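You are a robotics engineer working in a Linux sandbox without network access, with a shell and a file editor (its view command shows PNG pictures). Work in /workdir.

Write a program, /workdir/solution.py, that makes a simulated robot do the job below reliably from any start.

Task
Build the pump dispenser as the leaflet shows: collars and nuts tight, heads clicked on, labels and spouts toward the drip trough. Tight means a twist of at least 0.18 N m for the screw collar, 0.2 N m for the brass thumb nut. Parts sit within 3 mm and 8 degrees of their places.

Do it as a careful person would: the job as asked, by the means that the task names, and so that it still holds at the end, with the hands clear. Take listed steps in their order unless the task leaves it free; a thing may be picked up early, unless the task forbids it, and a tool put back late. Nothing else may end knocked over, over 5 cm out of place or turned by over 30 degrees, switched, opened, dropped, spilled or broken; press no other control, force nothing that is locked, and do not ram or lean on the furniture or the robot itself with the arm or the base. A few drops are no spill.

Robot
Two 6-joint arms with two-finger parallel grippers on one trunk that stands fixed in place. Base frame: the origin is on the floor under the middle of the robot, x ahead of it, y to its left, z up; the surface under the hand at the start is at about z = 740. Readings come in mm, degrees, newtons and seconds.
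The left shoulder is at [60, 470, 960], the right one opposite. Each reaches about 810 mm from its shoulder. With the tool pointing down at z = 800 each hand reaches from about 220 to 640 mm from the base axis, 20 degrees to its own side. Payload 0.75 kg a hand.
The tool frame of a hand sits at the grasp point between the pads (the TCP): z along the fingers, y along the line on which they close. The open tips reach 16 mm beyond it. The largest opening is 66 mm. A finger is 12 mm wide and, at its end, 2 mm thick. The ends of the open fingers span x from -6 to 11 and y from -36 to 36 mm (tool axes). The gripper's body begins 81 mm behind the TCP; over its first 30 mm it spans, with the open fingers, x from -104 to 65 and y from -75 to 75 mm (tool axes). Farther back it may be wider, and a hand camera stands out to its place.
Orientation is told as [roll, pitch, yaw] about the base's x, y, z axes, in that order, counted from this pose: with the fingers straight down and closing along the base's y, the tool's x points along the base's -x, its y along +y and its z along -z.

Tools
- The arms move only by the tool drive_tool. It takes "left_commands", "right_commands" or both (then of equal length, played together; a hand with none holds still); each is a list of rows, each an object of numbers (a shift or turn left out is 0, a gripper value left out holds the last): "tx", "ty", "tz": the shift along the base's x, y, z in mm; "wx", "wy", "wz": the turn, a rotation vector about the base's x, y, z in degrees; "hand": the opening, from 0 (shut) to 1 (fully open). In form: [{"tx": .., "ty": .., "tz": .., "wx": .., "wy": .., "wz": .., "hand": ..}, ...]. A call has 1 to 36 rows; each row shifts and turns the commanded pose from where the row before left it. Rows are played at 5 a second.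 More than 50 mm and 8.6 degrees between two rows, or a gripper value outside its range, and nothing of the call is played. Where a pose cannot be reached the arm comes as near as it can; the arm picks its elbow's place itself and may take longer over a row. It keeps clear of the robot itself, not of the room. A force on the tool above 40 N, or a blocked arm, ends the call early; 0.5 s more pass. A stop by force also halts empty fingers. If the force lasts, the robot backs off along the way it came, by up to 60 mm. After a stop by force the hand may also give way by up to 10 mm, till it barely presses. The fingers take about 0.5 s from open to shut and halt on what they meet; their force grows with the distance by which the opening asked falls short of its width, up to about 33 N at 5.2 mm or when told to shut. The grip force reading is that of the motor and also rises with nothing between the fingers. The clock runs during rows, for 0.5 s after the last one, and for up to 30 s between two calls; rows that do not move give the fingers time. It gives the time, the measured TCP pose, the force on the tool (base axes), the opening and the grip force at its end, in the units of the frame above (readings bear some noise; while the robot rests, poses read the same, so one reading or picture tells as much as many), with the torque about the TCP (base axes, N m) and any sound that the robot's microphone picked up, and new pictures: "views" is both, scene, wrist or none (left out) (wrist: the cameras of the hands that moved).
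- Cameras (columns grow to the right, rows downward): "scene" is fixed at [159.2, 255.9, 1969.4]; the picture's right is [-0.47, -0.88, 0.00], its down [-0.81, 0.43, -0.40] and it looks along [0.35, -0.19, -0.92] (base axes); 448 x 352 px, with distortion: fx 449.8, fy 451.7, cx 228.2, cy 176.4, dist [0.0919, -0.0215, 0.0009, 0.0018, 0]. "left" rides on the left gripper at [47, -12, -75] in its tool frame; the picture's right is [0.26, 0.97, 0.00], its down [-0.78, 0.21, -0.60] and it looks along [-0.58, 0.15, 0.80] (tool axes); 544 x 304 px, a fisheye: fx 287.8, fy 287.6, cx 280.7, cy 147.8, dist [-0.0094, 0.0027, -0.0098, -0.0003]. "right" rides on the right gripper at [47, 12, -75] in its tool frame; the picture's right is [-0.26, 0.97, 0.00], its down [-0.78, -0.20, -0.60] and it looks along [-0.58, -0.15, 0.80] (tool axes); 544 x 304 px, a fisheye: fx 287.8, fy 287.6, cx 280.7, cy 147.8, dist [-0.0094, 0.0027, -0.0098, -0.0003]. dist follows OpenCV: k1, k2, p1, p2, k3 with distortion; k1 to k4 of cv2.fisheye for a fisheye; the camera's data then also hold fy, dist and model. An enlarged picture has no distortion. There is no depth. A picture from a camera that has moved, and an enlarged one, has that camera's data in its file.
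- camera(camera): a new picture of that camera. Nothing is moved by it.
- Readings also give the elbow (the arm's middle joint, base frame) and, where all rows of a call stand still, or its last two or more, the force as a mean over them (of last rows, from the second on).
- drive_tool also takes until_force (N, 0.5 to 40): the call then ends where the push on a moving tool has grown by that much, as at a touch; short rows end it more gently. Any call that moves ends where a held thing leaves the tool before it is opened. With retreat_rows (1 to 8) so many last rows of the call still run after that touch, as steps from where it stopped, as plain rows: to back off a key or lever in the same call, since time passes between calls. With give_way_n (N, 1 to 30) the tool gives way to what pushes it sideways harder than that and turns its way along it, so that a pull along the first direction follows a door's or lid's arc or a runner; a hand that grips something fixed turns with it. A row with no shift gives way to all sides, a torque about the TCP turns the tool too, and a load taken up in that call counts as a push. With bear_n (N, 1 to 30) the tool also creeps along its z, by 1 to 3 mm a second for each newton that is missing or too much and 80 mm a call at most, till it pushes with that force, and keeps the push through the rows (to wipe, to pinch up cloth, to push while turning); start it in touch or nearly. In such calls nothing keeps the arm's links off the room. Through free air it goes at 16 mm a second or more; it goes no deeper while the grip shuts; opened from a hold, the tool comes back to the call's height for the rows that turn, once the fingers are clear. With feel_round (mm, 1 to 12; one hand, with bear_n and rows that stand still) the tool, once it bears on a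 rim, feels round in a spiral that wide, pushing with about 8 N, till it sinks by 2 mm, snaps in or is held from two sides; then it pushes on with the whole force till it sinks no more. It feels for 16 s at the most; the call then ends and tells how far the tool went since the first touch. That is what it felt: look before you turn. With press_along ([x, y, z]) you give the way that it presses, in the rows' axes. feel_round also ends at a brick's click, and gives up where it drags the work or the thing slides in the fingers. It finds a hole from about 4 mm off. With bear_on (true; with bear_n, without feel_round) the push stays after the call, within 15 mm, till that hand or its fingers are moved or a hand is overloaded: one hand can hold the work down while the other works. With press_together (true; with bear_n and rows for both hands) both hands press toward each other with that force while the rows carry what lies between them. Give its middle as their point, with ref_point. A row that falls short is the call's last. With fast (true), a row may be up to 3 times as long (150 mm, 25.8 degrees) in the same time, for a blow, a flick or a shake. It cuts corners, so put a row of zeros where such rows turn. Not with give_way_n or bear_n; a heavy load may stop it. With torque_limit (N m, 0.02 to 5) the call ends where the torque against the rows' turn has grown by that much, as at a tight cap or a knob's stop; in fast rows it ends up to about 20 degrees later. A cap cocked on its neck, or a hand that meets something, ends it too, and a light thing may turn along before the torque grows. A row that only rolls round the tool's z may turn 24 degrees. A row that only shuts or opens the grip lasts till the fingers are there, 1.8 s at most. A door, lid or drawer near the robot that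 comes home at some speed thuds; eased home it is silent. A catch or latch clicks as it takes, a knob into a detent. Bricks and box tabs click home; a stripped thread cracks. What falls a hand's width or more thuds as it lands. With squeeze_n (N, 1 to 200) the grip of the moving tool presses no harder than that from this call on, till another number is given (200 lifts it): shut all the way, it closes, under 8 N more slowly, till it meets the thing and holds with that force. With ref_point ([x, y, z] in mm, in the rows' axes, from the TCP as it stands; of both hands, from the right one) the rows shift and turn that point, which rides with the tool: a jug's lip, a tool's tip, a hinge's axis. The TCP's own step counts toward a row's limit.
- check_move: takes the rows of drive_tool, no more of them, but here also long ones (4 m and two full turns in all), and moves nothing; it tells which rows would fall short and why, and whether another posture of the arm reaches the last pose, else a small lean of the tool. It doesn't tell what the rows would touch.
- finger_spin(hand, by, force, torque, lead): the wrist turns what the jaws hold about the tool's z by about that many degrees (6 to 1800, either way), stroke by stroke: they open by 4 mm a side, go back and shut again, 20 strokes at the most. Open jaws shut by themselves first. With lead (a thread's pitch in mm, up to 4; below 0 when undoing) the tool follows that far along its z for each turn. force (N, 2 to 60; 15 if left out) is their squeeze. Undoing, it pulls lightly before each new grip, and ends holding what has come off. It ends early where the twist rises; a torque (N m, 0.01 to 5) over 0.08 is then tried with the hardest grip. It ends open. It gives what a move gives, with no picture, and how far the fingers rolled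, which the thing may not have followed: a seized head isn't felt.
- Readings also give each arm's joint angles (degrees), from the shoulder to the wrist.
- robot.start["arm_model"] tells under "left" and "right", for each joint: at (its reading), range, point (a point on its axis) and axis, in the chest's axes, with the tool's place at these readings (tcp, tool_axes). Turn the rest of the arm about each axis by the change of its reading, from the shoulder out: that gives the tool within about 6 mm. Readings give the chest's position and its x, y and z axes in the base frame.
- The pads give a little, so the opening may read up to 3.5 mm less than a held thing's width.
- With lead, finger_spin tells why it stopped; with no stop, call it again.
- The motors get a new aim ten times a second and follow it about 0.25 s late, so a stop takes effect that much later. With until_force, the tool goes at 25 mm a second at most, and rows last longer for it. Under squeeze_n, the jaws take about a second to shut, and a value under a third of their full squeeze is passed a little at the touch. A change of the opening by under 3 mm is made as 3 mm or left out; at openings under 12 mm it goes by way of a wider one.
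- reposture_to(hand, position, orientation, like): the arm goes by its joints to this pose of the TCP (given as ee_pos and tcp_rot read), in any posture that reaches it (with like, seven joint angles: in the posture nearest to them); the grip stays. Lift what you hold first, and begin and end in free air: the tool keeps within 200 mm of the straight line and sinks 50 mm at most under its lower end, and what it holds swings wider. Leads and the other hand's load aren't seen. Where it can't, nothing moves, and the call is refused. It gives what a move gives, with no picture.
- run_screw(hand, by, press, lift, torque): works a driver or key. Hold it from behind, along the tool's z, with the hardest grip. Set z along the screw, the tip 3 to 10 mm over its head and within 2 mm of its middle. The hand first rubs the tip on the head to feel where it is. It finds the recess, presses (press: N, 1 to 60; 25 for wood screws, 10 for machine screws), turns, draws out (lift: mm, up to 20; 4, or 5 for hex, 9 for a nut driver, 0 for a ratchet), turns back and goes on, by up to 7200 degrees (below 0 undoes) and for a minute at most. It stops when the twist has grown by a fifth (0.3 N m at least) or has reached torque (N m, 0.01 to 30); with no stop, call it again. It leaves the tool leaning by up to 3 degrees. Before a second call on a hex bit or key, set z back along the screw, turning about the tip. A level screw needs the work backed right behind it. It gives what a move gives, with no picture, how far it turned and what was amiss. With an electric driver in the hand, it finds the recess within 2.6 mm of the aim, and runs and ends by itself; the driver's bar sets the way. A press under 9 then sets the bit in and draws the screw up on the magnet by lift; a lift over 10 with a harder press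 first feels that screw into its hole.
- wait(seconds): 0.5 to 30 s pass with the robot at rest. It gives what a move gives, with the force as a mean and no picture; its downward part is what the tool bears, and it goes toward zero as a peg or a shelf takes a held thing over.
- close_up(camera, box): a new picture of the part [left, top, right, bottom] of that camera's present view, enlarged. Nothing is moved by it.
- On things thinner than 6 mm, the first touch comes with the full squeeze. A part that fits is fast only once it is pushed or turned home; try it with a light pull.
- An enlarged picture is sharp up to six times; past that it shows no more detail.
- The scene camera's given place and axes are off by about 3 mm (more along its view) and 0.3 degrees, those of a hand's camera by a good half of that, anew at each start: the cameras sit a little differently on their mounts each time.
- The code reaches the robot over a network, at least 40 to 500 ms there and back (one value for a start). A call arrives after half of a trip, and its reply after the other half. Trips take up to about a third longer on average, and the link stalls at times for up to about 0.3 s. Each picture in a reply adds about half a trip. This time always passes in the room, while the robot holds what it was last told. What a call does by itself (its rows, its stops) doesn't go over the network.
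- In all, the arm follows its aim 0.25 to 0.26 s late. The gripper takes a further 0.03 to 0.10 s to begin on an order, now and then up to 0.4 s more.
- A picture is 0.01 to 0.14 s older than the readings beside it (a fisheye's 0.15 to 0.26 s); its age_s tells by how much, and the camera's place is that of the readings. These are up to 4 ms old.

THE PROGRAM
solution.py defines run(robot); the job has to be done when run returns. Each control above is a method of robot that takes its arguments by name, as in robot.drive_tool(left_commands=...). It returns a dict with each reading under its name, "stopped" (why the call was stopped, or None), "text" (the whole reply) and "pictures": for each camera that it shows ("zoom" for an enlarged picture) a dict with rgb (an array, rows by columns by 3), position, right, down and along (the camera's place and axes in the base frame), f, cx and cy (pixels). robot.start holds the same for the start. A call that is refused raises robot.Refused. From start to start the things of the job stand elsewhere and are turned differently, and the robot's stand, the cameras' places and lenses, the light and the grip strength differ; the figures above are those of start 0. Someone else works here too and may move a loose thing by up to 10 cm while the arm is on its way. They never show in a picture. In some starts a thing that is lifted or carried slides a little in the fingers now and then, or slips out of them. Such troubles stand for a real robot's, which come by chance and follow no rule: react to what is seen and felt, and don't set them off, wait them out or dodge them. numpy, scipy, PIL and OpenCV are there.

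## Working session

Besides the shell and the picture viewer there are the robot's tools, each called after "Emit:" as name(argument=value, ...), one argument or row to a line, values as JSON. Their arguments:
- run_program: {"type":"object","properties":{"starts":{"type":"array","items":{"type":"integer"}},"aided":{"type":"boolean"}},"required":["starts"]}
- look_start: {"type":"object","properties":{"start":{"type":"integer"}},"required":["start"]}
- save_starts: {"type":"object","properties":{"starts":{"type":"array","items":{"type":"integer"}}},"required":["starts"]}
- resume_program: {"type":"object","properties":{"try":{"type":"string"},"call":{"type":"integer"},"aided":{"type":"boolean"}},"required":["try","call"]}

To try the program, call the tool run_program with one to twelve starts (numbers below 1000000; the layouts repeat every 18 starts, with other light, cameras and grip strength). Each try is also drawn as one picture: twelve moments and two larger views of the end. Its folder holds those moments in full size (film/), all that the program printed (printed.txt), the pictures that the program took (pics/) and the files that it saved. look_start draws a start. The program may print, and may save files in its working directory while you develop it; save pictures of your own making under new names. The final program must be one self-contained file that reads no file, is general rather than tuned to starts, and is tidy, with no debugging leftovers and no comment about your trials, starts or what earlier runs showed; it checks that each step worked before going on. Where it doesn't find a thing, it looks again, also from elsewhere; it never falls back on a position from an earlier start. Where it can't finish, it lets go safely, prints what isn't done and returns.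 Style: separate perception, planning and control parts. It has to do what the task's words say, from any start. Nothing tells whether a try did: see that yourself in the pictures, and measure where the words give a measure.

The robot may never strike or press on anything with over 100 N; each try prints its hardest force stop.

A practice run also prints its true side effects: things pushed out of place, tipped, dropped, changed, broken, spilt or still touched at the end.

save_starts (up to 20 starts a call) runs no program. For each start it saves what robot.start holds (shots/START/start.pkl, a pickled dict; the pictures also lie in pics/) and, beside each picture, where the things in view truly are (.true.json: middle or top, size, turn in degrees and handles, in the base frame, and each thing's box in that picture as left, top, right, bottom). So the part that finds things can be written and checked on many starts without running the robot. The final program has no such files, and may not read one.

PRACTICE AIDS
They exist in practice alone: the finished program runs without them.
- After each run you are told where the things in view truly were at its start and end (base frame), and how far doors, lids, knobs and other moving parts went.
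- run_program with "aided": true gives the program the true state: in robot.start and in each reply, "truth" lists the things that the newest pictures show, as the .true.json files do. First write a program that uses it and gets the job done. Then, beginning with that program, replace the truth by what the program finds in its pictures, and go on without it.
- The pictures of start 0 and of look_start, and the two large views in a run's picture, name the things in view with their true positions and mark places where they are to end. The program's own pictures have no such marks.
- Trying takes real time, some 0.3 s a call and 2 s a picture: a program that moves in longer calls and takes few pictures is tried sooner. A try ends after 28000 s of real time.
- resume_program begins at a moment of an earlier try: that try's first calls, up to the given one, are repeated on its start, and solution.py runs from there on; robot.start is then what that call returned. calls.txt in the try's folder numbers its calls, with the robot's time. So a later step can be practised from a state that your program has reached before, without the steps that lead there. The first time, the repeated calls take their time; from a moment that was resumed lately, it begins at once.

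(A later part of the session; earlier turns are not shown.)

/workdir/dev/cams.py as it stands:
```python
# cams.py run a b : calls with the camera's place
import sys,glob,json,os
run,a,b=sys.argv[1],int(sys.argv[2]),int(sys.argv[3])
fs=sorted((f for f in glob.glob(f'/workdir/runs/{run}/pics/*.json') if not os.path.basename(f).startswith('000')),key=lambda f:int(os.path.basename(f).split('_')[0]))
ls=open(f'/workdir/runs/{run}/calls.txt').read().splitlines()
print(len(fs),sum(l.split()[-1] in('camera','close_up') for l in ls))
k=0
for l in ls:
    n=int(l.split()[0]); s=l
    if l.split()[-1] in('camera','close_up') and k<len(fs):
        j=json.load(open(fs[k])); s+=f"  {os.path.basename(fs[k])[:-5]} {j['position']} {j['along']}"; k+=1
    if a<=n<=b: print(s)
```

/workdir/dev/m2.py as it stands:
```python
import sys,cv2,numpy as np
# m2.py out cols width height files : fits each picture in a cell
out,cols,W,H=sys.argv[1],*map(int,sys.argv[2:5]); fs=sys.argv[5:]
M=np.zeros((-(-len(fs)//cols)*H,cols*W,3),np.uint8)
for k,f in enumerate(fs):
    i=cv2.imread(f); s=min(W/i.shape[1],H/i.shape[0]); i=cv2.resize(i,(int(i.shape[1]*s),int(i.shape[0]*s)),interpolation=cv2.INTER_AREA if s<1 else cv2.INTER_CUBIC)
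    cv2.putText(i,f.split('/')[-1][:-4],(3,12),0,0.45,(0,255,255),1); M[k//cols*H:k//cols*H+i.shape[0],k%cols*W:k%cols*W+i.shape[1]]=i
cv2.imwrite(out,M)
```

Emit:
run_program(
  starts=[182,183,184,185,186,187,188,189,190,191,192,193],
)

```text
start 182: the program ran to its end; ended at 1797 s after 990 calls; force stops 0; side effects: none; picture: runs/072_start182/film.png
truly, at the start (base frame, mm): dispenser stand middle [519.0, 119.0, 812.0], turned -85.0 degrees; drip trough middle [387.0, 90.0, 749.0], turned -62.0 degrees; shampoo flask middle [548.0, 372.0, 793.0], turned -76.0 degrees; dip tube middle [646.0, 431.0, 821.0], turned -89.0 degrees; conditioner flask middle [333.0, 358.0, 793.0], turned -67.0 degrees; dip tube middle [647.0, 371.0, 821.0], turned -89.0 degrees; body wash flask middle [386.0, 490.0, 793.0], turned -52.0 degrees; dip tube middle [648.0, 311.0, 821.0], turned -89.0 degrees; locking bar middle [637.0, -196.0, 762.0], turned -76.0 degrees; screw collar middle [400.0, -96.0, 748.0], turned -71.0 degrees; pump head middle [482.0, -94.0, 751.0], turned -93.0 degrees; screw collar middle [413.0, -165.0, 748.0], turned -80.0 degrees; pump head middle [481.0, -164.0, 751.0], turned -87.0 degrees; screw collar middle [487.0, -212.0, 748.0], turned -85.0 degrees; pump head middle [551.0, -210.0, 751.0], turned -80.0 degrees; brass thumb nut middle [419.0, -253.0, 747.0], turned -47.0 degrees
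truly, at the end (base frame, mm): dispenser stand middle [463.0, 291.0, 812.0], turned -77.0 degrees; drip trough middle [430.0, 284.0, 759.0], turned -76.0 degrees; shampoo flask middle [468.0, 360.0, 803.0], turned -78.0 degrees; dip tube middle [468.0, 360.0, 829.0], turned -48.0 degrees; conditioner flask middle [483.0, 296.0, 803.0], turned -78.0 degrees; body wash flask middle [499.0, 231.0, 803.0], turned -77.0 degrees; dip tube middle [499.0, 232.0, 829.0], turned -153.0 degrees; locking bar middle [483.0, 296.0, 866.0], turned 104.0 degrees; screw collar middle [468.0, 360.0, 853.0], turned -137.0 degrees; pump head middle [466.0, 292.0, 897.0], turned -77.0 degrees; screw collar middle [483.0, 296.0, 853.0], turned -38.0 degrees; pump head middle [450.0, 356.0, 897.0], turned -77.0 degrees; screw collar middle [499.0, 231.0, 853.0], turned 67.0 degrees; pump head middle [481.0, 228.0, 897.0], turned -78.0 degrees; brass thumb nut middle [509.0, 187.0, 878.0], turned -22.0 degrees; brass thumb nut middle [457.0, 405.0, 878.0], turned 172.0 degrees
Trying again, as the locking bar slipped out of the fingers.
Trying again, as the fingers missed the locking bar.
Trying again, as no locking bar can be taken to its place.
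Trying again, as there is nowhere to put the locking bar.
Trying again, as the locking bar slipped out of the fingers.
The dispenser is built.

start 183: the program ran to its end; ended at 2004 s after 984 calls; force stops 0; side effects: none; picture: runs/072_start183/film.png
truly, at the start (base frame, mm): dispenser stand middle [586.0, 109.0, 812.0], turned -91.0 degrees; drip trough middle [419.0, 79.0, 749.0], turned -120.0 degrees; shampoo flask middle [476.0, 312.0, 793.0], turned -67.0 degrees; dip tube middle [660.0, 425.0, 821.0], turned -84.0 degrees; conditioner flask middle [383.0, 288.0, 793.0], turned -114.0 degrees; dip tube middle [666.0, 365.0, 821.0], turned -84.0 degrees; body wash flask middle [519.0, 458.0, 793.0], turned -75.0 degrees; dip tube middle [672.0, 305.0, 821.0], turned -84.0 degrees; locking bar middle [599.0, -230.0, 762.0], turned -96.0 degrees; screw collar middle [427.0, -58.0, 748.0], turned -101.0 degrees; pump head middle [556.0, -69.0, 751.0], turned -95.0 degrees; screw collar middle [375.0, -65.0, 748.0], turned -100.0 degrees; pump head middle [473.0, -137.0, 751.0], turned -134.0 degrees; screw collar middle [388.0, -184.0, 748.0], turned -125.0 degrees; pump head middle [455.0, -212.0, 751.0], turned -78.0 degrees; brass thumb nut middle [533.0, -282.0, 747.0], turned -128.0 degrees
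truly, at the end (base frame, mm): dispenser stand middle [423.0, 195.0, 812.0], turned -85.0 degrees; drip trough middle [390.0, 192.0, 759.0], turned -85.0 degrees; shampoo flask middle [439.0, 263.0, 803.0], turned -87.0 degrees; dip tube middle [439.0, 263.0, 829.0], turned -85.0 degrees; conditioner flask middle [445.0, 197.0, 803.0], turned -85.0 degrees; dip tube middle [445.0, 197.0, 829.0], turned 6.0 degrees; body wash flask middle [450.0, 131.0, 803.0], turned -86.0 degrees; dip tube middle [450.0, 131.0, 829.0], turned -150.0 degrees; locking bar middle [445.0, 197.0, 866.0], turned -85.0 degrees; screw collar middle [450.0, 131.0, 853.0], turned 20.0 degrees; pump head middle [420.0, 262.0, 897.0], turned -87.0 degrees; screw collar middle [445.0, 197.0, 853.0], turned 66.0 degrees; pump head middle [427.0, 196.0, 897.0], turned -86.0 degrees; screw collar middle [439.0, 263.0, 853.0], turned 6.0 degrees; pump head middle [432.0, 130.0, 897.0], turned -86.0 degrees; brass thumb nut middle [435.0, 309.0, 878.0], turned 147.0 degrees
Trying again, as the screw collar is not where it was.
The dispenser is built.

start 184: the program ran to its end; ended at 1903 s after 943 calls; force stops 0; side effects: none; picture: runs/072_start184/film.png
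truly, at the start (base frame, mm): dispenser stand middle [580.0, 42.0, 812.0], turned -122.0 degrees; drip trough middle [393.0, 44.0, 749.0], turned -84.0 degrees; shampoo flask middle [374.0, 191.0, 793.0], turned -100.0 degrees; dip tube middle [596.0, 430.0, 821.0], turned -103.0 degrees; conditioner flask middle [564.0, 234.0, 793.0], turned -72.0 degrees; dip tube middle [582.0, 372.0, 821.0], turned -103.0 degrees; body wash flask middle [336.0, 383.0, 793.0], turned -79.0 degrees; dip tube middle [568.0, 313.0, 821.0], turned -103.0 degrees; locking bar middle [602.0, -252.0, 762.0], turned -82.0 degrees; screw collar middle [376.0, -132.0, 748.0], turned -83.0 degrees; pump head middle [519.0, -137.0, 751.0], turned -95.0 degrees; screw collar middle [445.0, -146.0, 748.0], turned -71.0 degrees; pump head middle [473.0, -209.0, 751.0], turned -104.0 degrees; screw collar middle [329.0, -241.0, 748.0], turned -73.0 degrees; pump head middle [513.0, -309.0, 751.0], turned -106.0 degrees; brass thumb nut middle [450.0, -362.0, 747.0], turned -94.0 degrees
truly, at the end (base frame, mm): dispenser stand middle [431.0, 169.0, 812.0], turned -129.0 degrees; drip trough middle [405.0, 191.0, 759.0], turned 51.0 degrees; shampoo flask middle [489.0, 207.0, 803.0], turned -129.0 degrees; dip tube middle [489.0, 207.0, 829.0], turned -146.0 degrees; conditioner flask middle [448.0, 156.0, 803.0], turned -130.0 degrees; dip tube middle [448.0, 155.0, 829.0], turned -98.0 degrees; body wash flask middle [405.0, 105.0, 803.0], turned -129.0 degrees; dip tube middle [406.0, 104.0, 829.0], turned -126.0 degrees; locking bar middle [448.0, 155.0, 866.0], turned -129.0 degrees; screw collar middle [405.0, 105.0, 853.0], turned -137.0 degrees; pump head middle [434.0, 167.0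, 898.0], turned -128.0 degrees; screw collar middle [448.0, 156.0, 853.0], turned 117.0 degrees; pump head middle [392.0, 115.0, 898.0], turned -129.0 degrees; screw collar middle [489.0, 207.0, 853.0], turned -134.0 degrees; pump head middle [475.0, 219.0, 897.0], turned -129.0 degrees; brass thumb nut middle [518.0, 243.0, 878.0], turned -170.0 degrees
The dispenser is built.

start 185: the program ran to its end; ended at 362 s after 182 calls; force stops 0; side effects: none; picture: runs/072_start185/film.png
truly, at the start (base frame, mm): dispenser stand middle [520.0, 39.0, 812.0], turned -94.0 degrees; drip trough middle [404.0, 86.0, 749.0], turned -93.0 degrees; shampoo flask middle [478.0, 259.0, 793.0], turned -94.0 degrees; dip tube middle [646.0, 275.0, 821.0], turned -90.0 degrees; conditioner flask middle [339.0, 258.0, 793.0], turned -97.0 degrees; dip tube middle [646.0, 215.0, 821.0], turned -90.0 degrees; body wash flask middle [348.0, 332.0, 793.0], turned -83.0 degrees; dip tube middle [647.0, 155.0, 821.0], turned -90.0 degrees; locking bar middle [608.0, -258.0, 762.0], turned -82.0 degrees; screw collar middle [345.0, -108.0, 748.0], turned -69.0 degrees; pump head middle [635.0, -62.0, 751.0], turned -99.0 degrees; screw collar middle [383.0, -191.0, 748.0], turned -83.0 degrees; pump head middle [523.0, -167.0, 751.0], turned -58.0 degrees; screw collar middle [437.0, -199.0, 748.0], turned -89.0 degrees; pump head middle [513.0, -322.0, 751.0], turned -103.0 degrees; brass thumb nut middle [324.0, -294.0, 747.0], turned -79.0 degrees
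truly, at the end (base frame, mm): dispenser stand middle [346.0, 133.0, 812.0], turned -95.0 degrees; drip trough middle [313.0, 137.0, 759.0], turned -95.0 degrees; shampoo flask middle [374.0, 196.0, 803.0], turned -96.0 degrees; dip tube middle [646.0, 275.0, 821.0], turned -90.0 degrees; conditioner flask middle [539.0, 489.0, 793.0], turned -82.0 degrees; dip tube middle [646.0, 215.0, 821.0], turned -90.0 degrees; body wash flask middle [348.0, 332.0, 793.0], turned -83.0 degrees; dip tube middle [647.0, 155.0, 821.0], turned -90.0 degrees; locking bar middle [608.0, -258.0, 762.0], turned -82.0 degrees; screw collar middle [345.0, -108.0, 748.0], turned -69.0 degrees; pump head middle [635.0, -62.0, 751.0], turned -99.0 degrees; screw collar middle [383.0, -191.0, 748.0], turned -83.0 degrees; pump head middle [523.0, -167.0, 751.0], turned -58.0 degrees; screw collar middle [437.0, -199.0, 748.0], turned -89.0 degrees; pump head middle [513.0, -322.0, 751.0], turned -103.0 degrees; brass thumb nut middle [324.0, -294.0, 747.0], turned -79.0 degrees
Trying again, as the conditioner flask slipped out of the fingers.
Trying again, as the label of the conditioner flask cannot be made out.
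Trying again, as the label of the conditioner flask cannot be made out.
Trying again, as the label of the conditioner flask cannot be made out.
Trying again, as the label of the conditioner flask cannot be made out.
Trying again, as the label of the conditioner flask cannot be made out.
Trying again, as the label of the conditioner flask cannot be made out.
Trying again, as the label of the conditioner flask cannot be made out.
Trying again, as the label of the conditioner flask cannot be made out.
Trying again, as the label of the conditioner flask cannot be made out.
Trying again, as the label of the conditioner flask cannot be made out.
Trying again, as the label of the conditioner flask cannot be made out.
Trying again, as the label of the conditioner flask cannot be made out.
Trying again, as the label of the conditioner flask cannot be made out.
Trying again, as the label of the conditioner flask cannot be made out.
Trying again, as the label of the conditioner flask cannot be made out.
Trying again, as the label of the conditioner flask cannot be made out.
Trying again, as the label of the conditioner flask cannot be made out.
Trying again, as the label of the conditioner flask cannot be made out.
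Trying again, as the label of the conditioner flask cannot be made out.
Giving up, as the label of the conditioner flask cannot be made out.
Not done: conditioner flask, body wash flask, dip tube, dip tube, dip tube, screw collar, screw collar, screw collar, locking bar, thumb nut, thumb nut, pump head, pump head, pump head.

start 186: the program ran to its end; ended at 1600 s after 945 calls; force stops 0; side effects: none; picture: runs/072_start186/film.png
truly, at the start (base frame, mm): dispenser stand middle [575.0, 65.0, 812.0], turned -82.0 degrees; drip trough middle [431.0, 36.0, 749.0], turned -104.0 degrees; shampoo flask middle [429.0, 203.0, 793.0], turned -81.0 degrees; dip tube middle [567.0, 392.0, 821.0], turned -73.0 degrees; conditioner flask middle [469.0, 299.0, 793.0], turned -62.0 degrees; dip tube middle [584.0, 335.0, 821.0], turned -73.0 degrees; body wash flask middle [459.0, 393.0, 793.0], turned -127.0 degrees; dip tube middle [602.0, 277.0, 821.0], turned -73.0 degrees; locking bar middle [617.0, -271.0, 762.0], turned -87.0 degrees; screw collar middle [390.0, -129.0, 748.0], turned -72.0 degrees; pump head middle [570.0, -110.0, 751.0], turned -102.0 degrees; screw collar middle [458.0, -164.0, 748.0], turned -66.0 degrees; pump head middle [525.0, -218.0, 751.0], turned -87.0 degrees; screw collar middle [356.0, -204.0, 748.0], turned -108.0 degrees; pump head middle [455.0, -280.0, 751.0], turned -85.0 degrees; brass thumb nut middle [421.0, -345.0, 747.0], turned -82.0 degrees
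truly, at the end (base frame, mm): dispenser stand middle [347.0, 132.0, 812.0], turned -80.0 degrees; drip trough middle [313.0, 128.0, 759.0], turned -80.0 degrees; shampoo flask middle [356.0, 201.0, 803.0], turned -81.0 degrees; dip tube middle [356.0, 201.0, 829.0], turned -127.0 degrees; conditioner flask middle [368.0, 136.0, 803.0], turned -81.0 degrees; dip tube middle [368.0, 136.0, 829.0], turned -99.0 degrees; body wash flask middle [379.0, 71.0, 803.0], turned -81.0 degrees; dip tube middle [379.0, 71.0, 829.0], turned 169.0 degrees; locking bar middle [367.0, 136.0, 866.0], turned -80.0 degrees; screw collar middle [356.0, 201.0, 853.0], turned -94.0 degrees; pump head middle [338.0, 199.0, 897.0], turned -82.0 degrees; screw collar middle [379.0, 71.0, 853.0], turned -139.0 degrees; pump head middle [350.0, 133.0, 897.0], turned -81.0 degrees; screw collar middle [368.0, 136.0, 853.0], turned 156.0 degrees; pump head middle [361.0, 68.0, 897.0], turned -81.0 degrees; brass thumb nut middle [386.0, 26.0, 878.0], turned -14.0 degrees
The dispenser is built.

start 187: the program ran to its end; ended at 2062 s after 1163 calls; force stops 0; side effects: none; picture: runs/072_start187/film.png
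truly, at the start (base frame, mm): dispenser stand middle [605.0, -96.0, 812.0], turned -104.0 degrees; drip trough middle [431.0, -25.0, 749.0], turned -80.0 degrees; shampoo flask middle [428.0, 123.0, 793.0], turned -94.0 degrees; dip tube middle [647.0, 240.0, 821.0], turned -95.0 degrees; conditioner flask middle [523.0, 93.0, 793.0], turned -78.0 degrees; dip tube middle [642.0, 180.0, 821.0], turned -95.0 degrees; body wash flask middle [432.0, 302.0, 793.0], turned -74.0 degrees; dip tube middle [638.0, 121.0, 821.0], turned -95.0 degrees; locking bar middle [629.0, -406.0, 762.0], turned -89.0 degrees; screw collar middle [392.0, -246.0, 748.0], turned -60.0 degrees; pump head middle [491.0, -267.0, 751.0], turned -72.0 degrees; screw collar middle [345.0, -309.0, 748.0], turned -84.0 degrees; pump head middle [509.0, -331.0, 751.0], turned -64.0 degrees; screw collar middle [429.0, -336.0, 748.0], turned -80.0 degrees; pump head middle [484.0, -406.0, 751.0], turned -79.0 degrees; brass thumb nut middle [329.0, -380.0, 747.0], turned -84.0 degrees
truly, at the end (base frame, mm): dispenser stand middle [391.0, 168.0, 812.0], turned -98.0 degrees; drip trough middle [358.0, 173.0, 759.0], turned 82.0 degrees; shampoo flask middle [420.0, 231.0, 803.0], turned -98.0 degrees; dip tube middle [420.0, 231.0, 829.0], turned 124.0 degrees; conditioner flask middle [412.0, 165.0, 803.0], turned -98.0 degrees; body wash flask middle [402.0, 99.0, 803.0], turned -99.0 degrees; dip tube middle [402.0, 99.0, 829.0], turned -38.0 degrees; locking bar middle [411.0, 164.0, 866.0], turned 82.0 degrees; screw collar middle [402.0, 99.0, 853.0], turned -88.0 degrees; pump head middle [402.0, 233.0, 898.0], turned -98.0 degrees; screw collar middle [412.0, 165.0, 853.0], turned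 -133.0 degrees; pump head middle [384.0, 101.0, 898.0], turned -98.0 degrees; screw collar middle [420.0, 231.0, 853.0], turned -71.0 degrees; pump head middle [394.0, 167.0, 897.0], turned -96.0 degrees; brass thumb nut middle [427.0, 276.0, 878.0], turned 65.0 degrees; brass thumb nut middle [396.0, 54.0, 878.0], turned 80.0 degrees
Trying again, as the shampoo flask does not sit right.
Trying again, as the thumb nut slipped out of the fingers.
The dispenser is built.

start 188: the program ran to its end; ended at 2005 s after 1078 calls; force stops 0; side effects: none; picture: runs/072_start188/film.png
truly, at the start (base frame, mm): dispenser stand middle [602.0, 42.0, 812.0], turned -90.0 degrees; drip trough middle [418.0, -40.0, 749.0], turned -82.0 degrees; shampoo flask middle [448.0, 170.0, 793.0], turned -61.0 degrees; dip tube middle [646.0, 364.0, 821.0], turned -100.0 degrees; conditioner flask middle [442.0, 251.0, 793.0], turned -109.0 degrees; dip tube middle [635.0, 305.0, 821.0], turned -100.0 degrees; body wash flask middle [446.0, 384.0, 793.0], turned -57.0 degrees; dip tube middle [624.0, 246.0, 821.0], turned -100.0 degrees; locking bar middle [648.0, -243.0, 762.0], turned -72.0 degrees; screw collar middle [474.0, -190.0, 748.0], turned -77.0 degrees; pump head middle [542.0, -131.0, 751.0], turned -119.0 degrees; screw collar middle [360.0, -205.0, 748.0], turned -123.0 degrees; pump head middle [501.0, -259.0, 751.0], turned -116.0 degrees; screw collar middle [496.0, -372.0, 748.0], turned -67.0 degrees; pump head middle [523.0, -320.0, 751.0], turned -92.0 degrees; brass thumb nut middle [340.0, -318.0, 747.0], turned -119.0 degrees
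truly, at the end (base frame, mm): dispenser stand middle [385.0, 154.0, 812.0], turned -94.0 degrees; drip trough middle [351.0, 157.0, 759.0], turned -94.0 degrees; shampoo flask middle [410.0, 219.0, 803.0], turned -94.0 degrees; dip tube middle [410.0, 219.0, 829.0], turned 142.0 degrees; conditioner flask middle [407.0, 152.0, 803.0], turned -94.0 degrees; body wash flask middle [402.0, 87.0, 803.0], turned -95.0 degrees; dip tube middle [402.0, 87.0, 829.0], turned -129.0 degrees; locking bar middle [407.0, 152.0, 866.0], turned 86.0 degrees; screw collar middle [402.0, 87.0, 853.0], turned 26.0 degrees; pump head middle [391.0, 221.0, 897.0], turned -94.0 degrees; screw collar middle [407.0, 152.0, 853.0], turned 83.0 degrees; pump head middle [383.0, 88.0, 898.0], turned -94.0 degrees; screw collar middle [410.0, 219.0, 853.0], turned -1.0 degrees; pump head middle [389.0, 154.0, 897.0], turned -95.0 degrees; brass thumb nut middle [399.0, 41.0, 878.0], turned -64.0 degrees; brass thumb nut middle [413.0, 265.0, 878.0], turned -176.0 degrees
Trying again, as the pump head is not where it was.
The dispenser is built.

start 189: the program ran to its end; ended at 1728 s after 1005 calls; force stops 0; side effects: none; picture: runs/072_start189/film.png
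truly, at the start (base frame, mm): dispenser stand middle [582.0, 130.0, 812.0], turned -67.0 degrees; drip trough middle [382.0, 137.0, 749.0], turned -73.0 degrees; shampoo flask middle [349.0, 281.0, 793.0], turned -77.0 degrees; dip tube middle [657.0, 476.0, 821.0], turned -118.0 degrees; conditioner flask middle [443.0, 349.0, 793.0], turned -111.0 degrees; dip tube middle [629.0, 423.0, 821.0], turned -118.0 degrees; body wash flask middle [332.0, 439.0, 793.0], turned -79.0 degrees; dip tube middle [600.0, 370.0, 821.0], turned -118.0 degrees; locking bar middle [630.0, -169.0, 762.0], turned -97.0 degrees; screw collar middle [362.0, -54.0, 748.0], turned -98.0 degrees; pump head middle [437.0, -49.0, 751.0], turned -62.0 degrees; screw collar middle [447.0, -113.0, 748.0], turned -117.0 degrees; pump head middle [540.0, -144.0, 751.0], turned -68.0 degrees; screw collar middle [423.0, -179.0, 748.0], turned -59.0 degrees; pump head middle [488.0, -241.0, 751.0], turned -124.0 degrees; brass thumb nut middle [578.0, -329.0, 747.0], turned -74.0 degrees
truly, at the end (base frame, mm): dispenser stand middle [457.0, 274.0, 812.0], turned -56.0 degrees; drip trough middle [428.0, 255.0, 759.0], turned -56.0 degrees; shampoo flask middle [438.0, 340.0, 803.0], turned -56.0 degrees; dip tube middle [511.0, 231.0, 829.0], turned -8.0 degrees; conditioner flask middle [474.0, 285.0, 803.0], turned -57.0 degrees; dip tube middle [474.0, 286.0, 829.0], turned 29.0 degrees; body wash flask middle [511.0, 231.0, 803.0], turned -57.0 degrees; dip tube middle [438.0, 340.0, 829.0], turned -130.0 degrees; locking bar middle [473.0, 286.0, 866.0], turned -56.0 degrees; screw collar middle [474.0, 285.0, 853.0], turned -87.0 degrees; pump head middle [459.0, 275.0, 897.0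], turned -56.0 degrees; screw collar middle [511.0, 231.0, 853.0], turned -125.0 degrees; pump head middle [496.0, 221.0, 897.0], turned -57.0 degrees; screw collar middle [438.0, 340.0, 853.0], turned 8.0 degrees; pump head middle [422.0, 330.0, 897.0], turned -58.0 degrees; brass thumb nut middle [536.0, 193.0, 878.0], turned 140.0 degrees
The dispenser is built.

start 190: the program ran to its end; ended at 1853 s after 1004 calls; force stops 0; side effects: none; picture: runs/072_start190/film.png
truly, at the start (base frame, mm): dispenser stand middle [596.0, 97.0, 812.0], turned -105.0 degrees; drip trough middle [413.0, 89.0, 749.0], turned -82.0 degrees; shampoo flask middle [333.0, 155.0, 793.0], turned -57.0 degrees; dip tube middle [569.0, 437.0, 821.0], turned -70.0 degrees; conditioner flask middle [348.0, 287.0, 793.0], turned -89.0 degrees; dip tube middle [589.0, 381.0, 821.0], turned -70.0 degrees; body wash flask middle [452.0, 372.0, 793.0], turned -101.0 degrees; dip tube middle [609.0, 324.0, 821.0], turned -70.0 degrees; locking bar middle [683.0, -215.0, 762.0], turned -79.0 degrees; screw collar middle [389.0, -48.0, 748.0], turned -110.0 degrees; pump head middle [463.0, -69.0, 751.0], turned -76.0 degrees; screw collar middle [426.0, -161.0, 748.0], turned -114.0 degrees; pump head middle [569.0, -98.0, 751.0], turned -105.0 degrees; screw collar middle [493.0, -273.0, 748.0], turned -84.0 degrees; pump head middle [579.0, -184.0, 751.0], turned -48.0 degrees; brass thumb nut middle [437.0, -313.0, 747.0], turned -57.0 degrees
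truly, at the end (base frame, mm): dispenser stand middle [418.0, 191.0, 812.0], turned -124.0 degrees; drip trough middle [390.0, 211.0, 759.0], turned 56.0 degrees; shampoo flask middle [472.0, 234.0, 803.0], turned -124.0 degrees; dip tube middle [472.0, 234.0, 829.0], turned -111.0 degrees; conditioner flask middle [435.0, 179.0, 803.0], turned -124.0 degrees; dip tube middle [436.0, 179.0, 829.0], turned -155.0 degrees; body wash flask middle [398.0, 124.0, 803.0], turned -124.0 degrees; dip tube middle [398.0, 124.0, 829.0], turned -155.0 degrees; locking bar middle [436.0, 178.0, 866.0], turned -124.0 degrees; screw collar middle [398.0, 124.0, 853.0], turned -159.0 degrees; pump head middle [457.0, 243.0, 898.0], turned -122.0 degrees; screw collar middle [435.0, 179.0, 853.0], turned -69.0 degrees; pump head middle [383.0, 134.0, 898.0], turned -122.0 degrees; screw collar middle [472.0, 234.0, 853.0], turned 15.0 degrees; pump head middle [421.0, 189.0, 898.0], turned -123.0 degrees; brass thumb nut middle [373.0, 86.0, 878.0], turned 72.0 degrees
Trying again, as the drip trough is not where it was.
The dispenser is built.

start 191: the program ran to its end; ended at 1817 s after 998 calls; force stops 1, the hardest at 40 N; side effects: none; picture: runs/072_start191/film.png
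truly, at the start (base frame, mm): dispenser stand middle [601.0, 86.0, 812.0], turned -106.0 degrees; drip trough middle [420.0, 97.0, 749.0], turned -92.0 degrees; shampoo flask middle [341.0, 160.0, 793.0], turned -118.0 degrees; dip tube middle [617.0, 388.0, 821.0], turned -88.0 degrees; conditioner flask middle [533.0, 328.0, 793.0], turned -61.0 degrees; dip tube middle [619.0, 328.0, 821.0], turned -88.0 degrees; body wash flask middle [451.0, 304.0, 793.0], turned -85.0 degrees; dip tube middle [621.0, 268.0, 821.0], turned -88.0 degrees; locking bar middle [648.0, -272.0, 762.0], turned -65.0 degrees; screw collar middle [472.0, -71.0, 748.0], turned -74.0 degrees; pump head middle [589.0, -101.0, 751.0], turned -90.0 degrees; screw collar middle [372.0, -123.0, 748.0], turned -60.0 degrees; pump head middle [462.0, -121.0, 751.0], turned -89.0 degrees; screw collar middle [457.0, -223.0, 748.0], turned -127.0 degrees; pump head middle [484.0, -170.0, 751.0], turned -96.0 degrees; brass thumb nut middle [336.0, -213.0, 747.0], turned -127.0 degrees
truly, at the end (base frame, mm): dispenser stand middle [350.0, 122.0, 812.0], turned -107.0 degrees; drip trough middle [321.0, 144.0, 763.0], turned -106.0 degrees; shampoo flask middle [390.0, 179.0, 803.0], turned -106.0 degrees; dip tube middle [390.0, 179.0, 829.0], turned -144.0 degrees; conditioner flask middle [370.0, 116.0, 803.0], turned -109.0 degrees; dip tube middle [370.0, 117.0, 829.0], turned 21.0 degrees; body wash flask middle [350.0, 53.0, 803.0], turned -108.0 degrees; dip tube middle [349.0, 53.0, 829.0], turned 13.0 degrees; locking bar middle [370.0, 116.0, 866.0], turned -108.0 degrees; screw collar middle [370.0, 116.0, 853.0], turned -112.0 degrees; pump head middle [352.0, 122.0, 898.0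], turned -109.0 degrees; screw collar middle [390.0, 179.0, 853.0], turned 123.0 degrees; pump head middle [372.0, 185.0, 897.0], turned -108.0 degrees; screw collar middle [350.0, 53.0, 853.0], turned 167.0 degrees; pump head middle [332.0, 59.0, 898.0], turned -109.0 degrees; brass thumb nut middle [336.0, 9.0, 878.0], turned -161.0 degrees
Trying again, as the left arm stopped: stopped in row 1 (left hand): the force on the tool passed its limit at 40 N (the readings are from after the stop); the commanded pose is now the measured one.
Trying again, as the stand is not where it was.
Trying again, as the pump head does not sit right.
The dispenser is built.

start 192: the program ran to its end; ended at 1669 s after 999 calls; force stops 0; side effects: none; picture: runs/072_start192/film.png
truly, at the start (base frame, mm): dispenser stand middle [588.0, 27.0, 812.0], turned -67.0 degrees; drip trough middle [432.0, 12.0, 749.0], turned -101.0 degrees; shampoo flask middle [383.0, 222.0, 793.0], turned -64.0 degrees; dip tube middle [660.0, 373.0, 821.0], turned -120.0 degrees; conditioner flask middle [515.0, 229.0, 793.0], turned -116.0 degrees; dip tube middle [630.0, 321.0, 821.0], turned -120.0 degrees; body wash flask middle [490.0, 297.0, 793.0], turned -93.0 degrees; dip tube middle [600.0, 269.0, 821.0], turned -120.0 degrees; locking bar middle [696.0, -278.0, 762.0], turned -103.0 degrees; screw collar middle [387.0, -129.0, 748.0], turned -86.0 degrees; pump head middle [531.0, -148.0, 751.0], turned -109.0 degrees; screw collar middle [300.0, -76.0, 748.0], turned -113.0 degrees; pump head middle [451.0, -191.0, 751.0], turned -62.0 degrees; screw collar middle [355.0, -189.0, 748.0], turned -124.0 degrees; pump head middle [555.0, -308.0, 751.0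], turned -85.0 degrees; brass thumb nut middle [396.0, -359.0, 747.0], turned -127.0 degrees
truly, at the end (base frame, mm): dispenser stand middle [380.0, 178.0, 812.0], turned -66.0 degrees; drip trough middle [349.0, 164.0, 759.0], turned -66.0 degrees; shampoo flask middle [372.0, 247.0, 803.0], turned -67.0 degrees; dip tube middle [426.0, 127.0, 829.0], turned 21.0 degrees; conditioner flask middle [399.0, 187.0, 803.0], turned -66.0 degrees; dip tube middle [400.0, 187.0, 829.0], turned 142.0 degrees; body wash flask middle [427.0, 127.0, 803.0], turned -63.0 degrees; dip tube middle [372.0, 247.0, 829.0], turned 109.0 degrees; locking bar middle [400.0, 187.0, 866.0], turned -66.0 degrees; screw collar middle [399.0, 187.0, 853.0], turned -80.0 degrees; pump head middle [409.0, 119.0, 897.0], turned -66.0 degrees; screw collar middle [427.0, 127.0, 853.0], turned -103.0 degrees; pump head middle [356.0, 239.0, 898.0], turned -64.0 degrees; screw collar middle [372.0, 247.0, 853.0], turned -116.0 degrees; pump head middle [383.0, 179.0, 898.0], turned -63.0 degrees; brass thumb nut middle [353.0, 289.0, 878.0], turned 110.0 degrees
Trying again, as the left arm stopped: stopped in row 3 (left hand): the held thing left the tool; the commanded pose is now the measured one.
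Trying again, as the pump head does not sit right.
The dispenser is built.

start 193: the program ran to its end; ended at 2657 s after 1325 calls; force stops 0; side effects: none; picture: runs/072_start193/film.png
truly, at the start (base frame, mm): dispenser stand middle [572.0, 29.0, 812.0], turned -93.0 degrees; drip trough middle [431.0, 65.0, 749.0], turned -97.0 degrees; shampoo flask middle [435.0, 235.0, 793.0], turned -69.0 degrees; dip tube middle [713.0, 344.0, 821.0], turned -104.0 degrees; conditioner flask middle [594.0, 311.0, 793.0], turned -81.0 degrees; dip tube middle [699.0, 285.0, 821.0], turned -104.0 degrees; body wash flask middle [454.0, 327.0, 793.0], turned -97.0 degrees; dip tube middle [685.0, 227.0, 821.0], turned -104.0 degrees; locking bar middle [644.0, -318.0, 762.0], turned -90.0 degrees; screw collar middle [455.0, -112.0, 748.0], turned -82.0 degrees; pump head middle [579.0, -145.0, 751.0], turned -86.0 degrees; screw collar middle [333.0, -133.0, 748.0], turned -123.0 degrees; pump head middle [560.0, -192.0, 751.0], turned -88.0 degrees; screw collar middle [340.0, -281.0, 748.0], turned -64.0 degrees; pump head middle [433.0, -291.0, 751.0], turned -73.0 degrees; brass thumb nut middle [527.0, -416.0, 747.0], turned -119.0 degrees
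truly, at the end (base frame, mm): dispenser stand middle [406.0, 195.0, 812.0], turned -89.0 degrees; drip trough middle [372.0, 195.0, 759.0], turned -89.0 degrees; shampoo flask middle [427.0, 261.0, 803.0], turned -90.0 degrees; dip tube middle [427.0, 195.0, 829.0], turned 33.0 degrees; conditioner flask middle [427.0, 195.0, 803.0], turned -91.0 degrees; dip tube middle [426.0, 260.0, 829.0], turned -17.0 degrees; body wash flask middle [428.0, 128.0, 803.0], turned -89.0 degrees; dip tube middle [428.0, 128.0, 829.0], turned -84.0 degrees; locking bar middle [426.0, 196.0, 866.0], turned -90.0 degrees; screw collar middle [428.0, 128.0, 853.0], turned -122.0 degrees; pump head middle [408.0, 261.0, 897.0], turned -91.0 degrees; screw collar middle [427.0, 195.0, 853.0], turned -46.0 degrees; pump head middle [410.0, 127.0, 897.0], turned -85.0 degrees; screw collar middle [427.0, 261.0, 853.0], turned -13.0 degrees; pump head middle [408.0, 195.0, 897.0], turned -90.0 degrees; brass thumb nut middle [428.0, 83.0, 878.0], turned 76.0 degrees
Trying again, as the dip tube does not sit right.
Trying again, as the dip tube is not where it was.
Trying again, as the dip tube is not where it was.
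Trying again, as the dip tube is not where it was.
Trying again, as the dip tube is not where it was.
The dispenser is built.
```

```bash
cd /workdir
grep -n reposture runs/072_start191/calls.txt; python dev/cams.py 072_start185 135 182; grep -n "def printed" -A22 src/*.py; grep -n "def plan_look" -A32 src/f_plan.py
```

```text
1:1 0.9 s reposture_to
2:2 1.9 s reposture_to
118:118 210.2 s reposture_to
75 75
135 250.8 s camera  162_left [304.9, 184.5, 862.8] [0.0981, -0.6229, -0.7761]
136 253.0 s drive_tool
137 254.6 s drive_tool
138 254.9 s camera  165_left [305.7, 184.5, 862.0] [0.096, -0.6196, -0.779]
139 256.6 s drive_tool
140 256.9 s camera  167_left [304.6, 184.6, 861.9] [0.0909, -0.6196, -0.7797]
141 259.1 s drive_tool
142 265.1 s drive_tool
143 266.6 s drive_tool
144 268.1 s drive_tool
145 269.3 s drive_tool
146 271.1 s drive_tool
147 271.4 s camera  175_left [304.0, 184.1, 871.6] [0.0924, -0.6184, -0.7803]
148 276.5 s drive_tool
149 277.9 s drive_tool
150 278.2 s camera  178_left [292.6, -34.5, 1007.6] [-0.0781, 0.707, -0.7029]
151 282.6 s drive_tool
152 282.8 s camera  181_left [326.9, 303.9, 1002.9] [0.0962, -0.7527, -0.6513]
153 286.7 s drive_tool
154 287.0 s camera  183_left [243.3, 466.6, 1008.4] [0.7535, 0.0776, -0.6528]
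155 290.1 s drive_tool
156 291.7 s drive_tool
157 292.0 s camera  186_left [386.9, 502.9, 959.0] [0.2788, -0.5575, -0.782]
158 294.4 s drive_tool
159 294.7 s camera  188_left [385.1, 501.7, 937.4] [0.2787, -0.5551, -0.7837]
160 296.7 s drive_tool
161 297.0 s camera  190_left [386.1, 501.1, 924.0] [0.2795, -0.5548, -0.7836]
162 298.4 s drive_tool
163 300.4 s drive_tool
164 304.9 s drive_tool
165 305.2 s camera  195_left [351.7, 239.2, 981.9] [0.2367, -0.5751, -0.7831]
166 307.6 s drive_tool
167 307.9 s camera  197_left [357.3, 241.5, 971.1] [0.2308, -0.5775, -0.7831]
168 309.8 s drive_tool
169 310.1 s camera  199_left [352.7, 238.7, 969.5] [0.2397, -0.5778, -0.7802]
170 311.9 s drive_tool
171 312.2 s camera  201_left [350.2, 237.6, 968.7] [0.243, -0.5784, -0.7787]
172 314.5 s drive_tool
173 317.1 s drive_tool
174 318.3 s drive_tool
175 320.3 s drive_tool
176 320.6 s camera  207_left [351.0, 236.2, 959.0] [0.2523, -0.5771, -0.7767]
177 324.0 s drive_tool
178 325.5 s drive_tool
179 325.8 s camera  210_left [227.9, 207.1, 1048.2] [0.7342, 0.0519, -0.6769]
180 328.3 s drive_tool
181 328.6 s camera  212_left [205.3, 209.1, 1020.1] [0.7358, 0.0434, -0.6759]
182 362.0 s drive_tool
src/e_eyes.py:130:    def printed(self, flask, face):
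src/e_eyes.py-131-        """Whether there is print on the face that lies so many degrees round a flask; None if it isn't seen."""
src/e_eyes.py-132-        pose, eye = spun(flask.pose, face), self.camera.position
src/e_eyes.py-133-        y, z = np.meshgrid(np.arange(-14, 15), np.arange(-12, 13))
src/e_eyes.py-134-        points = apply(pose, np.dstack([0 * y, y, z]) + LABEL)
src/e_eyes.py-135-        pixels, brush = self.project(points), np.ones((7, 7))
src/e_eyes.py-136-        seen = self.view.shows(pixels) & in_sight(eye, points.reshape(-1, 3), self.screens(flask)).reshape(y.shape)
src/e_eyes.py-137-        seen = cv2.erode(seen.astype(np.uint8), brush) > 0
src/e_eyes.py-138-        if seen.mean() < 0.6 or unit(apply(pose, LABEL) - eye) @ pose[:3, 0] < 0.3:
src/e_eyes.py-139-            return None
src/e_eyes.py-140-        ink = cv2.morphologyEx(self.view.sample(pixels)[..., 0], cv2.MORPH_BLACKHAT, brush)
src/e_eyes.py-141-        return bool(np.percentile(ink[seen], 90) > 2.5)
src/e_eyes.py-142-
src/e_eyes.py-143-    @functools.cached_property
src/e_eyes.py-144-    def colours(self):
src/e_eyes.py-145-        """Each pixel's colour against the table's, as the kinds' colour bounds take it."""
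src/e_eyes.py-146-        pixels = self.project(table_grid(15))
src/e_eyes.py-147-        smooth = np.log(cv2.blur(self.view.rgb, (3, 3)).astype(np.float32) + 10)
src/e_eyes.py-148-        table = self.view.pick(smooth, pixels[self.view.shows(pixels)])
src/e_eyes.py-149-        red, green, blue = np.moveaxis(smooth - (np.median(table, axis=0) if len(table) else 0), 2, 0)
src/e_eyes.py-150-        return np.dstack([green, red - green, blue - green])
src/e_eyes.py-151-
src/e_eyes.py-152-    def unexplained(self, kind, near):
225:def plan_look(hands, point, azimuth=None):
226-    """A (hand, tool pose) to look at a point: from above, or closely along an azimuth."""
227-    from_above = itertools.product((320, 380, 440), (0,), (25, 35, 45, 55, 65))
228-    from_aside = itertools.product((245, 290), (0, 25, -25, 50, -50), (35, 45, 55))
229-    for (distance, slew, slant), hand in itertools.product(from_above if azimuth is None else from_aside, hands):
230-        along = heading(point - shoulder(hand.side)) if azimuth is None else azimuth
231-        tool = viewpoint(hand, point, along + slew, distance, slant)
232-        if strain(hand, tool) < 2 and lowest(tool, FULL_OPENING) > TABLE_Z + 180:
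233-            return hand, tool
234-    return None
235-
236-
237-@dataclass
238-class Carry:
239-    """A way for a hand to take a thing to a goal."""
240-    cost: float
241-    hand: Hand
242-    thing: Thing
243-    handle: Handle = None
244-    grip: np.ndarray = None     # the tool's pose in the thing's frame
245-
246-
247-def grip_pose(handle, pad, azimuth, pitch, roll):
248-    """With a roll, the fingers go deeper, so that the upper one still gets hold of its edge."""
249-    rotation = tool_rotation(azimuth, pitch, roll)
250-    deeper = max(handle.width / 2 * np.sin(np.radians(abs(roll))) - 2, 0)
251-    return pose_of(handle.point - rotation @ (pad - deeper * UP), rotation)
252-
253-
254-def leans(kind, fitting):
255-    """The (cost, handle, pitch, roll) to try, cheapest first. To fit a tube, the camera has to see its end."""
256-    handle, pitches = kind.handles[0], (0, 12, -12, 24, -24, 36, 46)
257-    if fitting:
```

View /workdir/runs/072_start191/film.png

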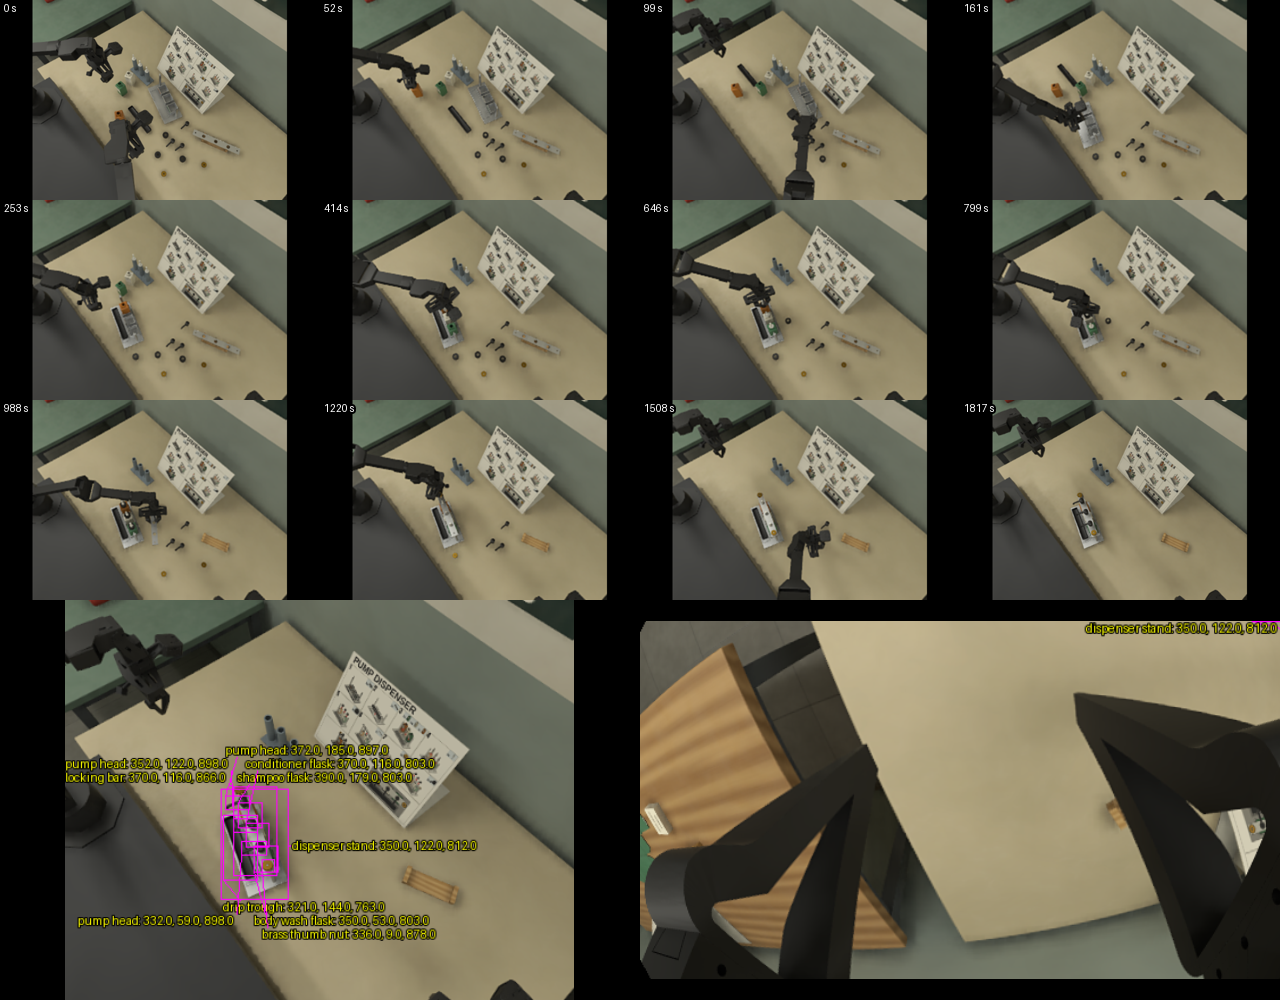

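```bash
cd /workdir && python dev/cams.py 072_start191 100 126; rm -f view/a.png; F=$(python dev/cams.py 072_start191 103 124 | grep -o "[0-9]*_\(left\|zoom\)" | tail -6 | sed 's#^#runs/072_start191/pics/#; s#$#.png#'); python dev/m2.py view/a.png 3 544 304 $F runs/072_start185/pics/{207,210,212}_left.png; grep -n "class Place" -A75 src/f_plan.py; grep -n "def find_lost" -A22 src/j_job.py
```

```text
278 278
100 178.1 s camera  124_left [457.8, 434.7, 840.9] [-0.1357, 0.5371, -0.8325]
101 179.9 s drive_tool
102 181.9 s drive_tool
103 186.6 s drive_tool
104 186.9 s camera  129_left [314.7, 186.6, 899.2] [-0.0217, -0.6452, -0.7637]
105 189.5 s drive_tool
106 189.7 s camera  131_left [317.5, 181.9, 861.3] [-0.0021, -0.6342, -0.7732]
107 191.4 s drive_tool
108 191.7 s camera  134_left [318.4, 180.8, 860.7] [-0.0122, -0.6299, -0.7765]
109 193.2 s drive_tool
110 193.5 s camera  136_left [318.6, 180.9, 861.7] [-0.0179, -0.6296, -0.7766]
111 195.6 s drive_tool
112 201.5 s drive_tool
113 202.9 s drive_tool
114 204.3 s drive_tool
115 205.3 s drive_tool
116 205.5 s camera  143_left [317.6, 183.1, 852.7] [-0.0246, -0.622, -0.7826]
117 209.3 s drive_tool
118 210.2 s reposture_to
119 213.6 s drive_tool
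120 215.0 s drive_tool
121 215.2 s close_up  149_zoom [255.8, -299.7, 1801.2] [0.2929, 0.3411, -0.8932]
122 218.3 s drive_tool
123 218.5 s camera  151_left [189.6, 459.3, 1007.2] [0.7417, -0.2081, -0.6376]
124 221.6 s drive_tool
125 223.2 s drive_tool
126 223.4 s camera  154_left [331.8, 437.6, 957.9] [0.0607, -0.6428, -0.7636]
25:class Place:
26-    """Where a part belongs."""
27-    kind: Kind
28-    stand: Thing
29-    offset: tuple           # from the part that it sits on, or else from the stand
30-    rims: tuple             # the heights above its seat at which it may catch on its way down
31-    base: "Place" = None
32-    proud: float = 0.0      # the height at which it rests until it is screwed or pressed home
33-    leeway: tuple = (2.8, 2.8, 2.8)     # how far off a part that sits right may be seen
34-    sides: tuple = (0,)     # the azimuths on the stand along which to check on it
35-    misses: dict = field(default_factory=dict)      # for each rim, the offsets at which the part has caught on it
36-    thing: Thing = None     # the part, once it has been put there
37-    wound: float = 0.0      # degrees that it has been screwed down
38-    fast: bool = False      # it was felt to be tight, or heard to snap
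39-    done: bool = False      # it was seen to sit right
40-
41-    @property
42-    def host(self):
43-        return self.base.thing if self.base else self.stand
44-
45-    @property
46-    def pose(self):
47-        return pose_of(apply(self.host.pose, self.offset), self.stand.pose[:3, :3])
48-
49-    @property
50-    def rise(self):
51-        return self.rims[0] + 12
52-
53-    def miss(self, thing):
54-        """The twist from the place to a thing, leaving out the turns that make no difference."""
55-        yaw = yaw_of(thing.pose) - yaw_of(self.pose)
56-        allowed = yaw - wrap(yaw, self.kind.span) if self.kind.span else yaw
57-        return twist_between(spun(self.pose, allowed), thing.pose)
58-
59-    def haunts(self, spin):
60-        """The (parent, local pose) in which a part that is dropped here may stay. The bar may swing about a stem."""
61-        drops = [(spin, height) for height in (self.proud, *self.rims)]
62-        drops += [(swing, 0) for swing in range(9, 180, 9) if self.kind is BAR]
63-        return [(self.host, inverse(self.host.pose) @ shifted(spun(self.pose, angle), height * UP))
64-                for angle, height in drops]
65-
66-    def bears(self, thing):
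67-        miss = self.miss(thing)
68-        return np.linalg.norm(miss[:2]) < 15 and miss[2] > -8
69-
70-    def holds(self, thing):
71-        """Whether a thing has got past the rims."""
72-        miss = self.miss(thing)
73-        return np.linalg.norm(miss[:2]) < 4 and miss[2] < self.rims[-1] - 2 and tilt_of(thing.pose) < 10
74-
75-    def seats(self, thing):
76-        miss = self.miss(thing)
77-        square = abs(miss[5]) < 5 and (self.fast or np.linalg.norm(miss[3:5]) < 6)
78-        return square and np.linalg.norm(np.r_[miss[:2], max(miss[2], 0)] / self.leeway) < 1
79-
80-
81-def leaflet_places(stand):
82-    """All places in the order of the leaflet's steps."""
83-    trough = [Place(TROUGH, stand, (SEAT_X, 0, PLATE_TOP), (RAIL_TOP - PLATE_TOP,),
84-                    leeway=(8, 8, 1.2), sides=(90, -90))]
85-    flasks = [Place(kind, stand, (ROW_X, y, PLATE_TOP), (POCKET_TOP - PLATE_TOP,))
86-              for kind, y in zip(FLASKS, POCKET_YS)]
87-    tubes = [Place(TUBE, stand, (0, 0, NECK_TOP + 1), (TUBE_LENGTH, 25), flask) for flask in flasks]
88-    collars = [Place(COLLAR, stand, (0, 0, 94.5), (52, 37, 14), flask, 7.5) for flask in flasks]
89-    bar = [Place(BAR, stand, (ROW_X, 0, POST_TOP), (34, STUD_TOP - POST_TOP), leeway=(3, 3, 5))]
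90-    nuts = [Place(NUT, stand, (ROW_X, y, POST_TOP + BAR_THICKNESS), (13,), proud=6, leeway=(3, 3, 4)) for y in POST_YS]
91-    heads = [Place(HEAD, stand, (0, 0, STEM_TOP - 9.5), (11.0,), tube, 6) for tube in tubes]
92-    return trough + flasks + tubes + collars + bar + nuts + heads
93-
94-
95-def free_sleeve(world, rack):
96-    """The place in the rack that is farthest from any tube."""
97-    sleeves = [Place(TUBE, rack, (0, y, SLEEVE_TOP), (TUBE_LENGTH, 25)) for y in SLEEVE_YS]
98-    tubes = np.array([tube.position for tube in world.all(TUBE)])
99-    return max(sleeves, key=lambda sleeve: np.linalg.norm(tubes - sleeve.pose[:3, 3], axis=1).min())
100-
150:    def find_lost(self):
151-        things = self.laid_out + self.tubes
152-        for thing in 3 * things:
153-            if thing.lost and not self.search_for(thing):
154-                break
155-        for thing in things:
156-            if thing.lost:
157-                raise Setback(f"the {thing.kind.name} cannot be found")
158-
159-    def recover(self):
160-        """Finds what has been lost, and frees the hands."""
161-        self.find_lost()
162-        for arm in self.arms.values():
163-            if arm.hand.held:
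164-                self.put_away(arm)
165-                self.find_lost()
166-
167-    def steps(self):
168-        fits = [functools.partial(self.fit, place) for place in self.places]
169-        return [self.take_stock, self.bring_stand, *fits, self.inspect]
170-
171-    def attempt(self, step, tries=20):
172-        """Does a step, trying again after each setback."""
```

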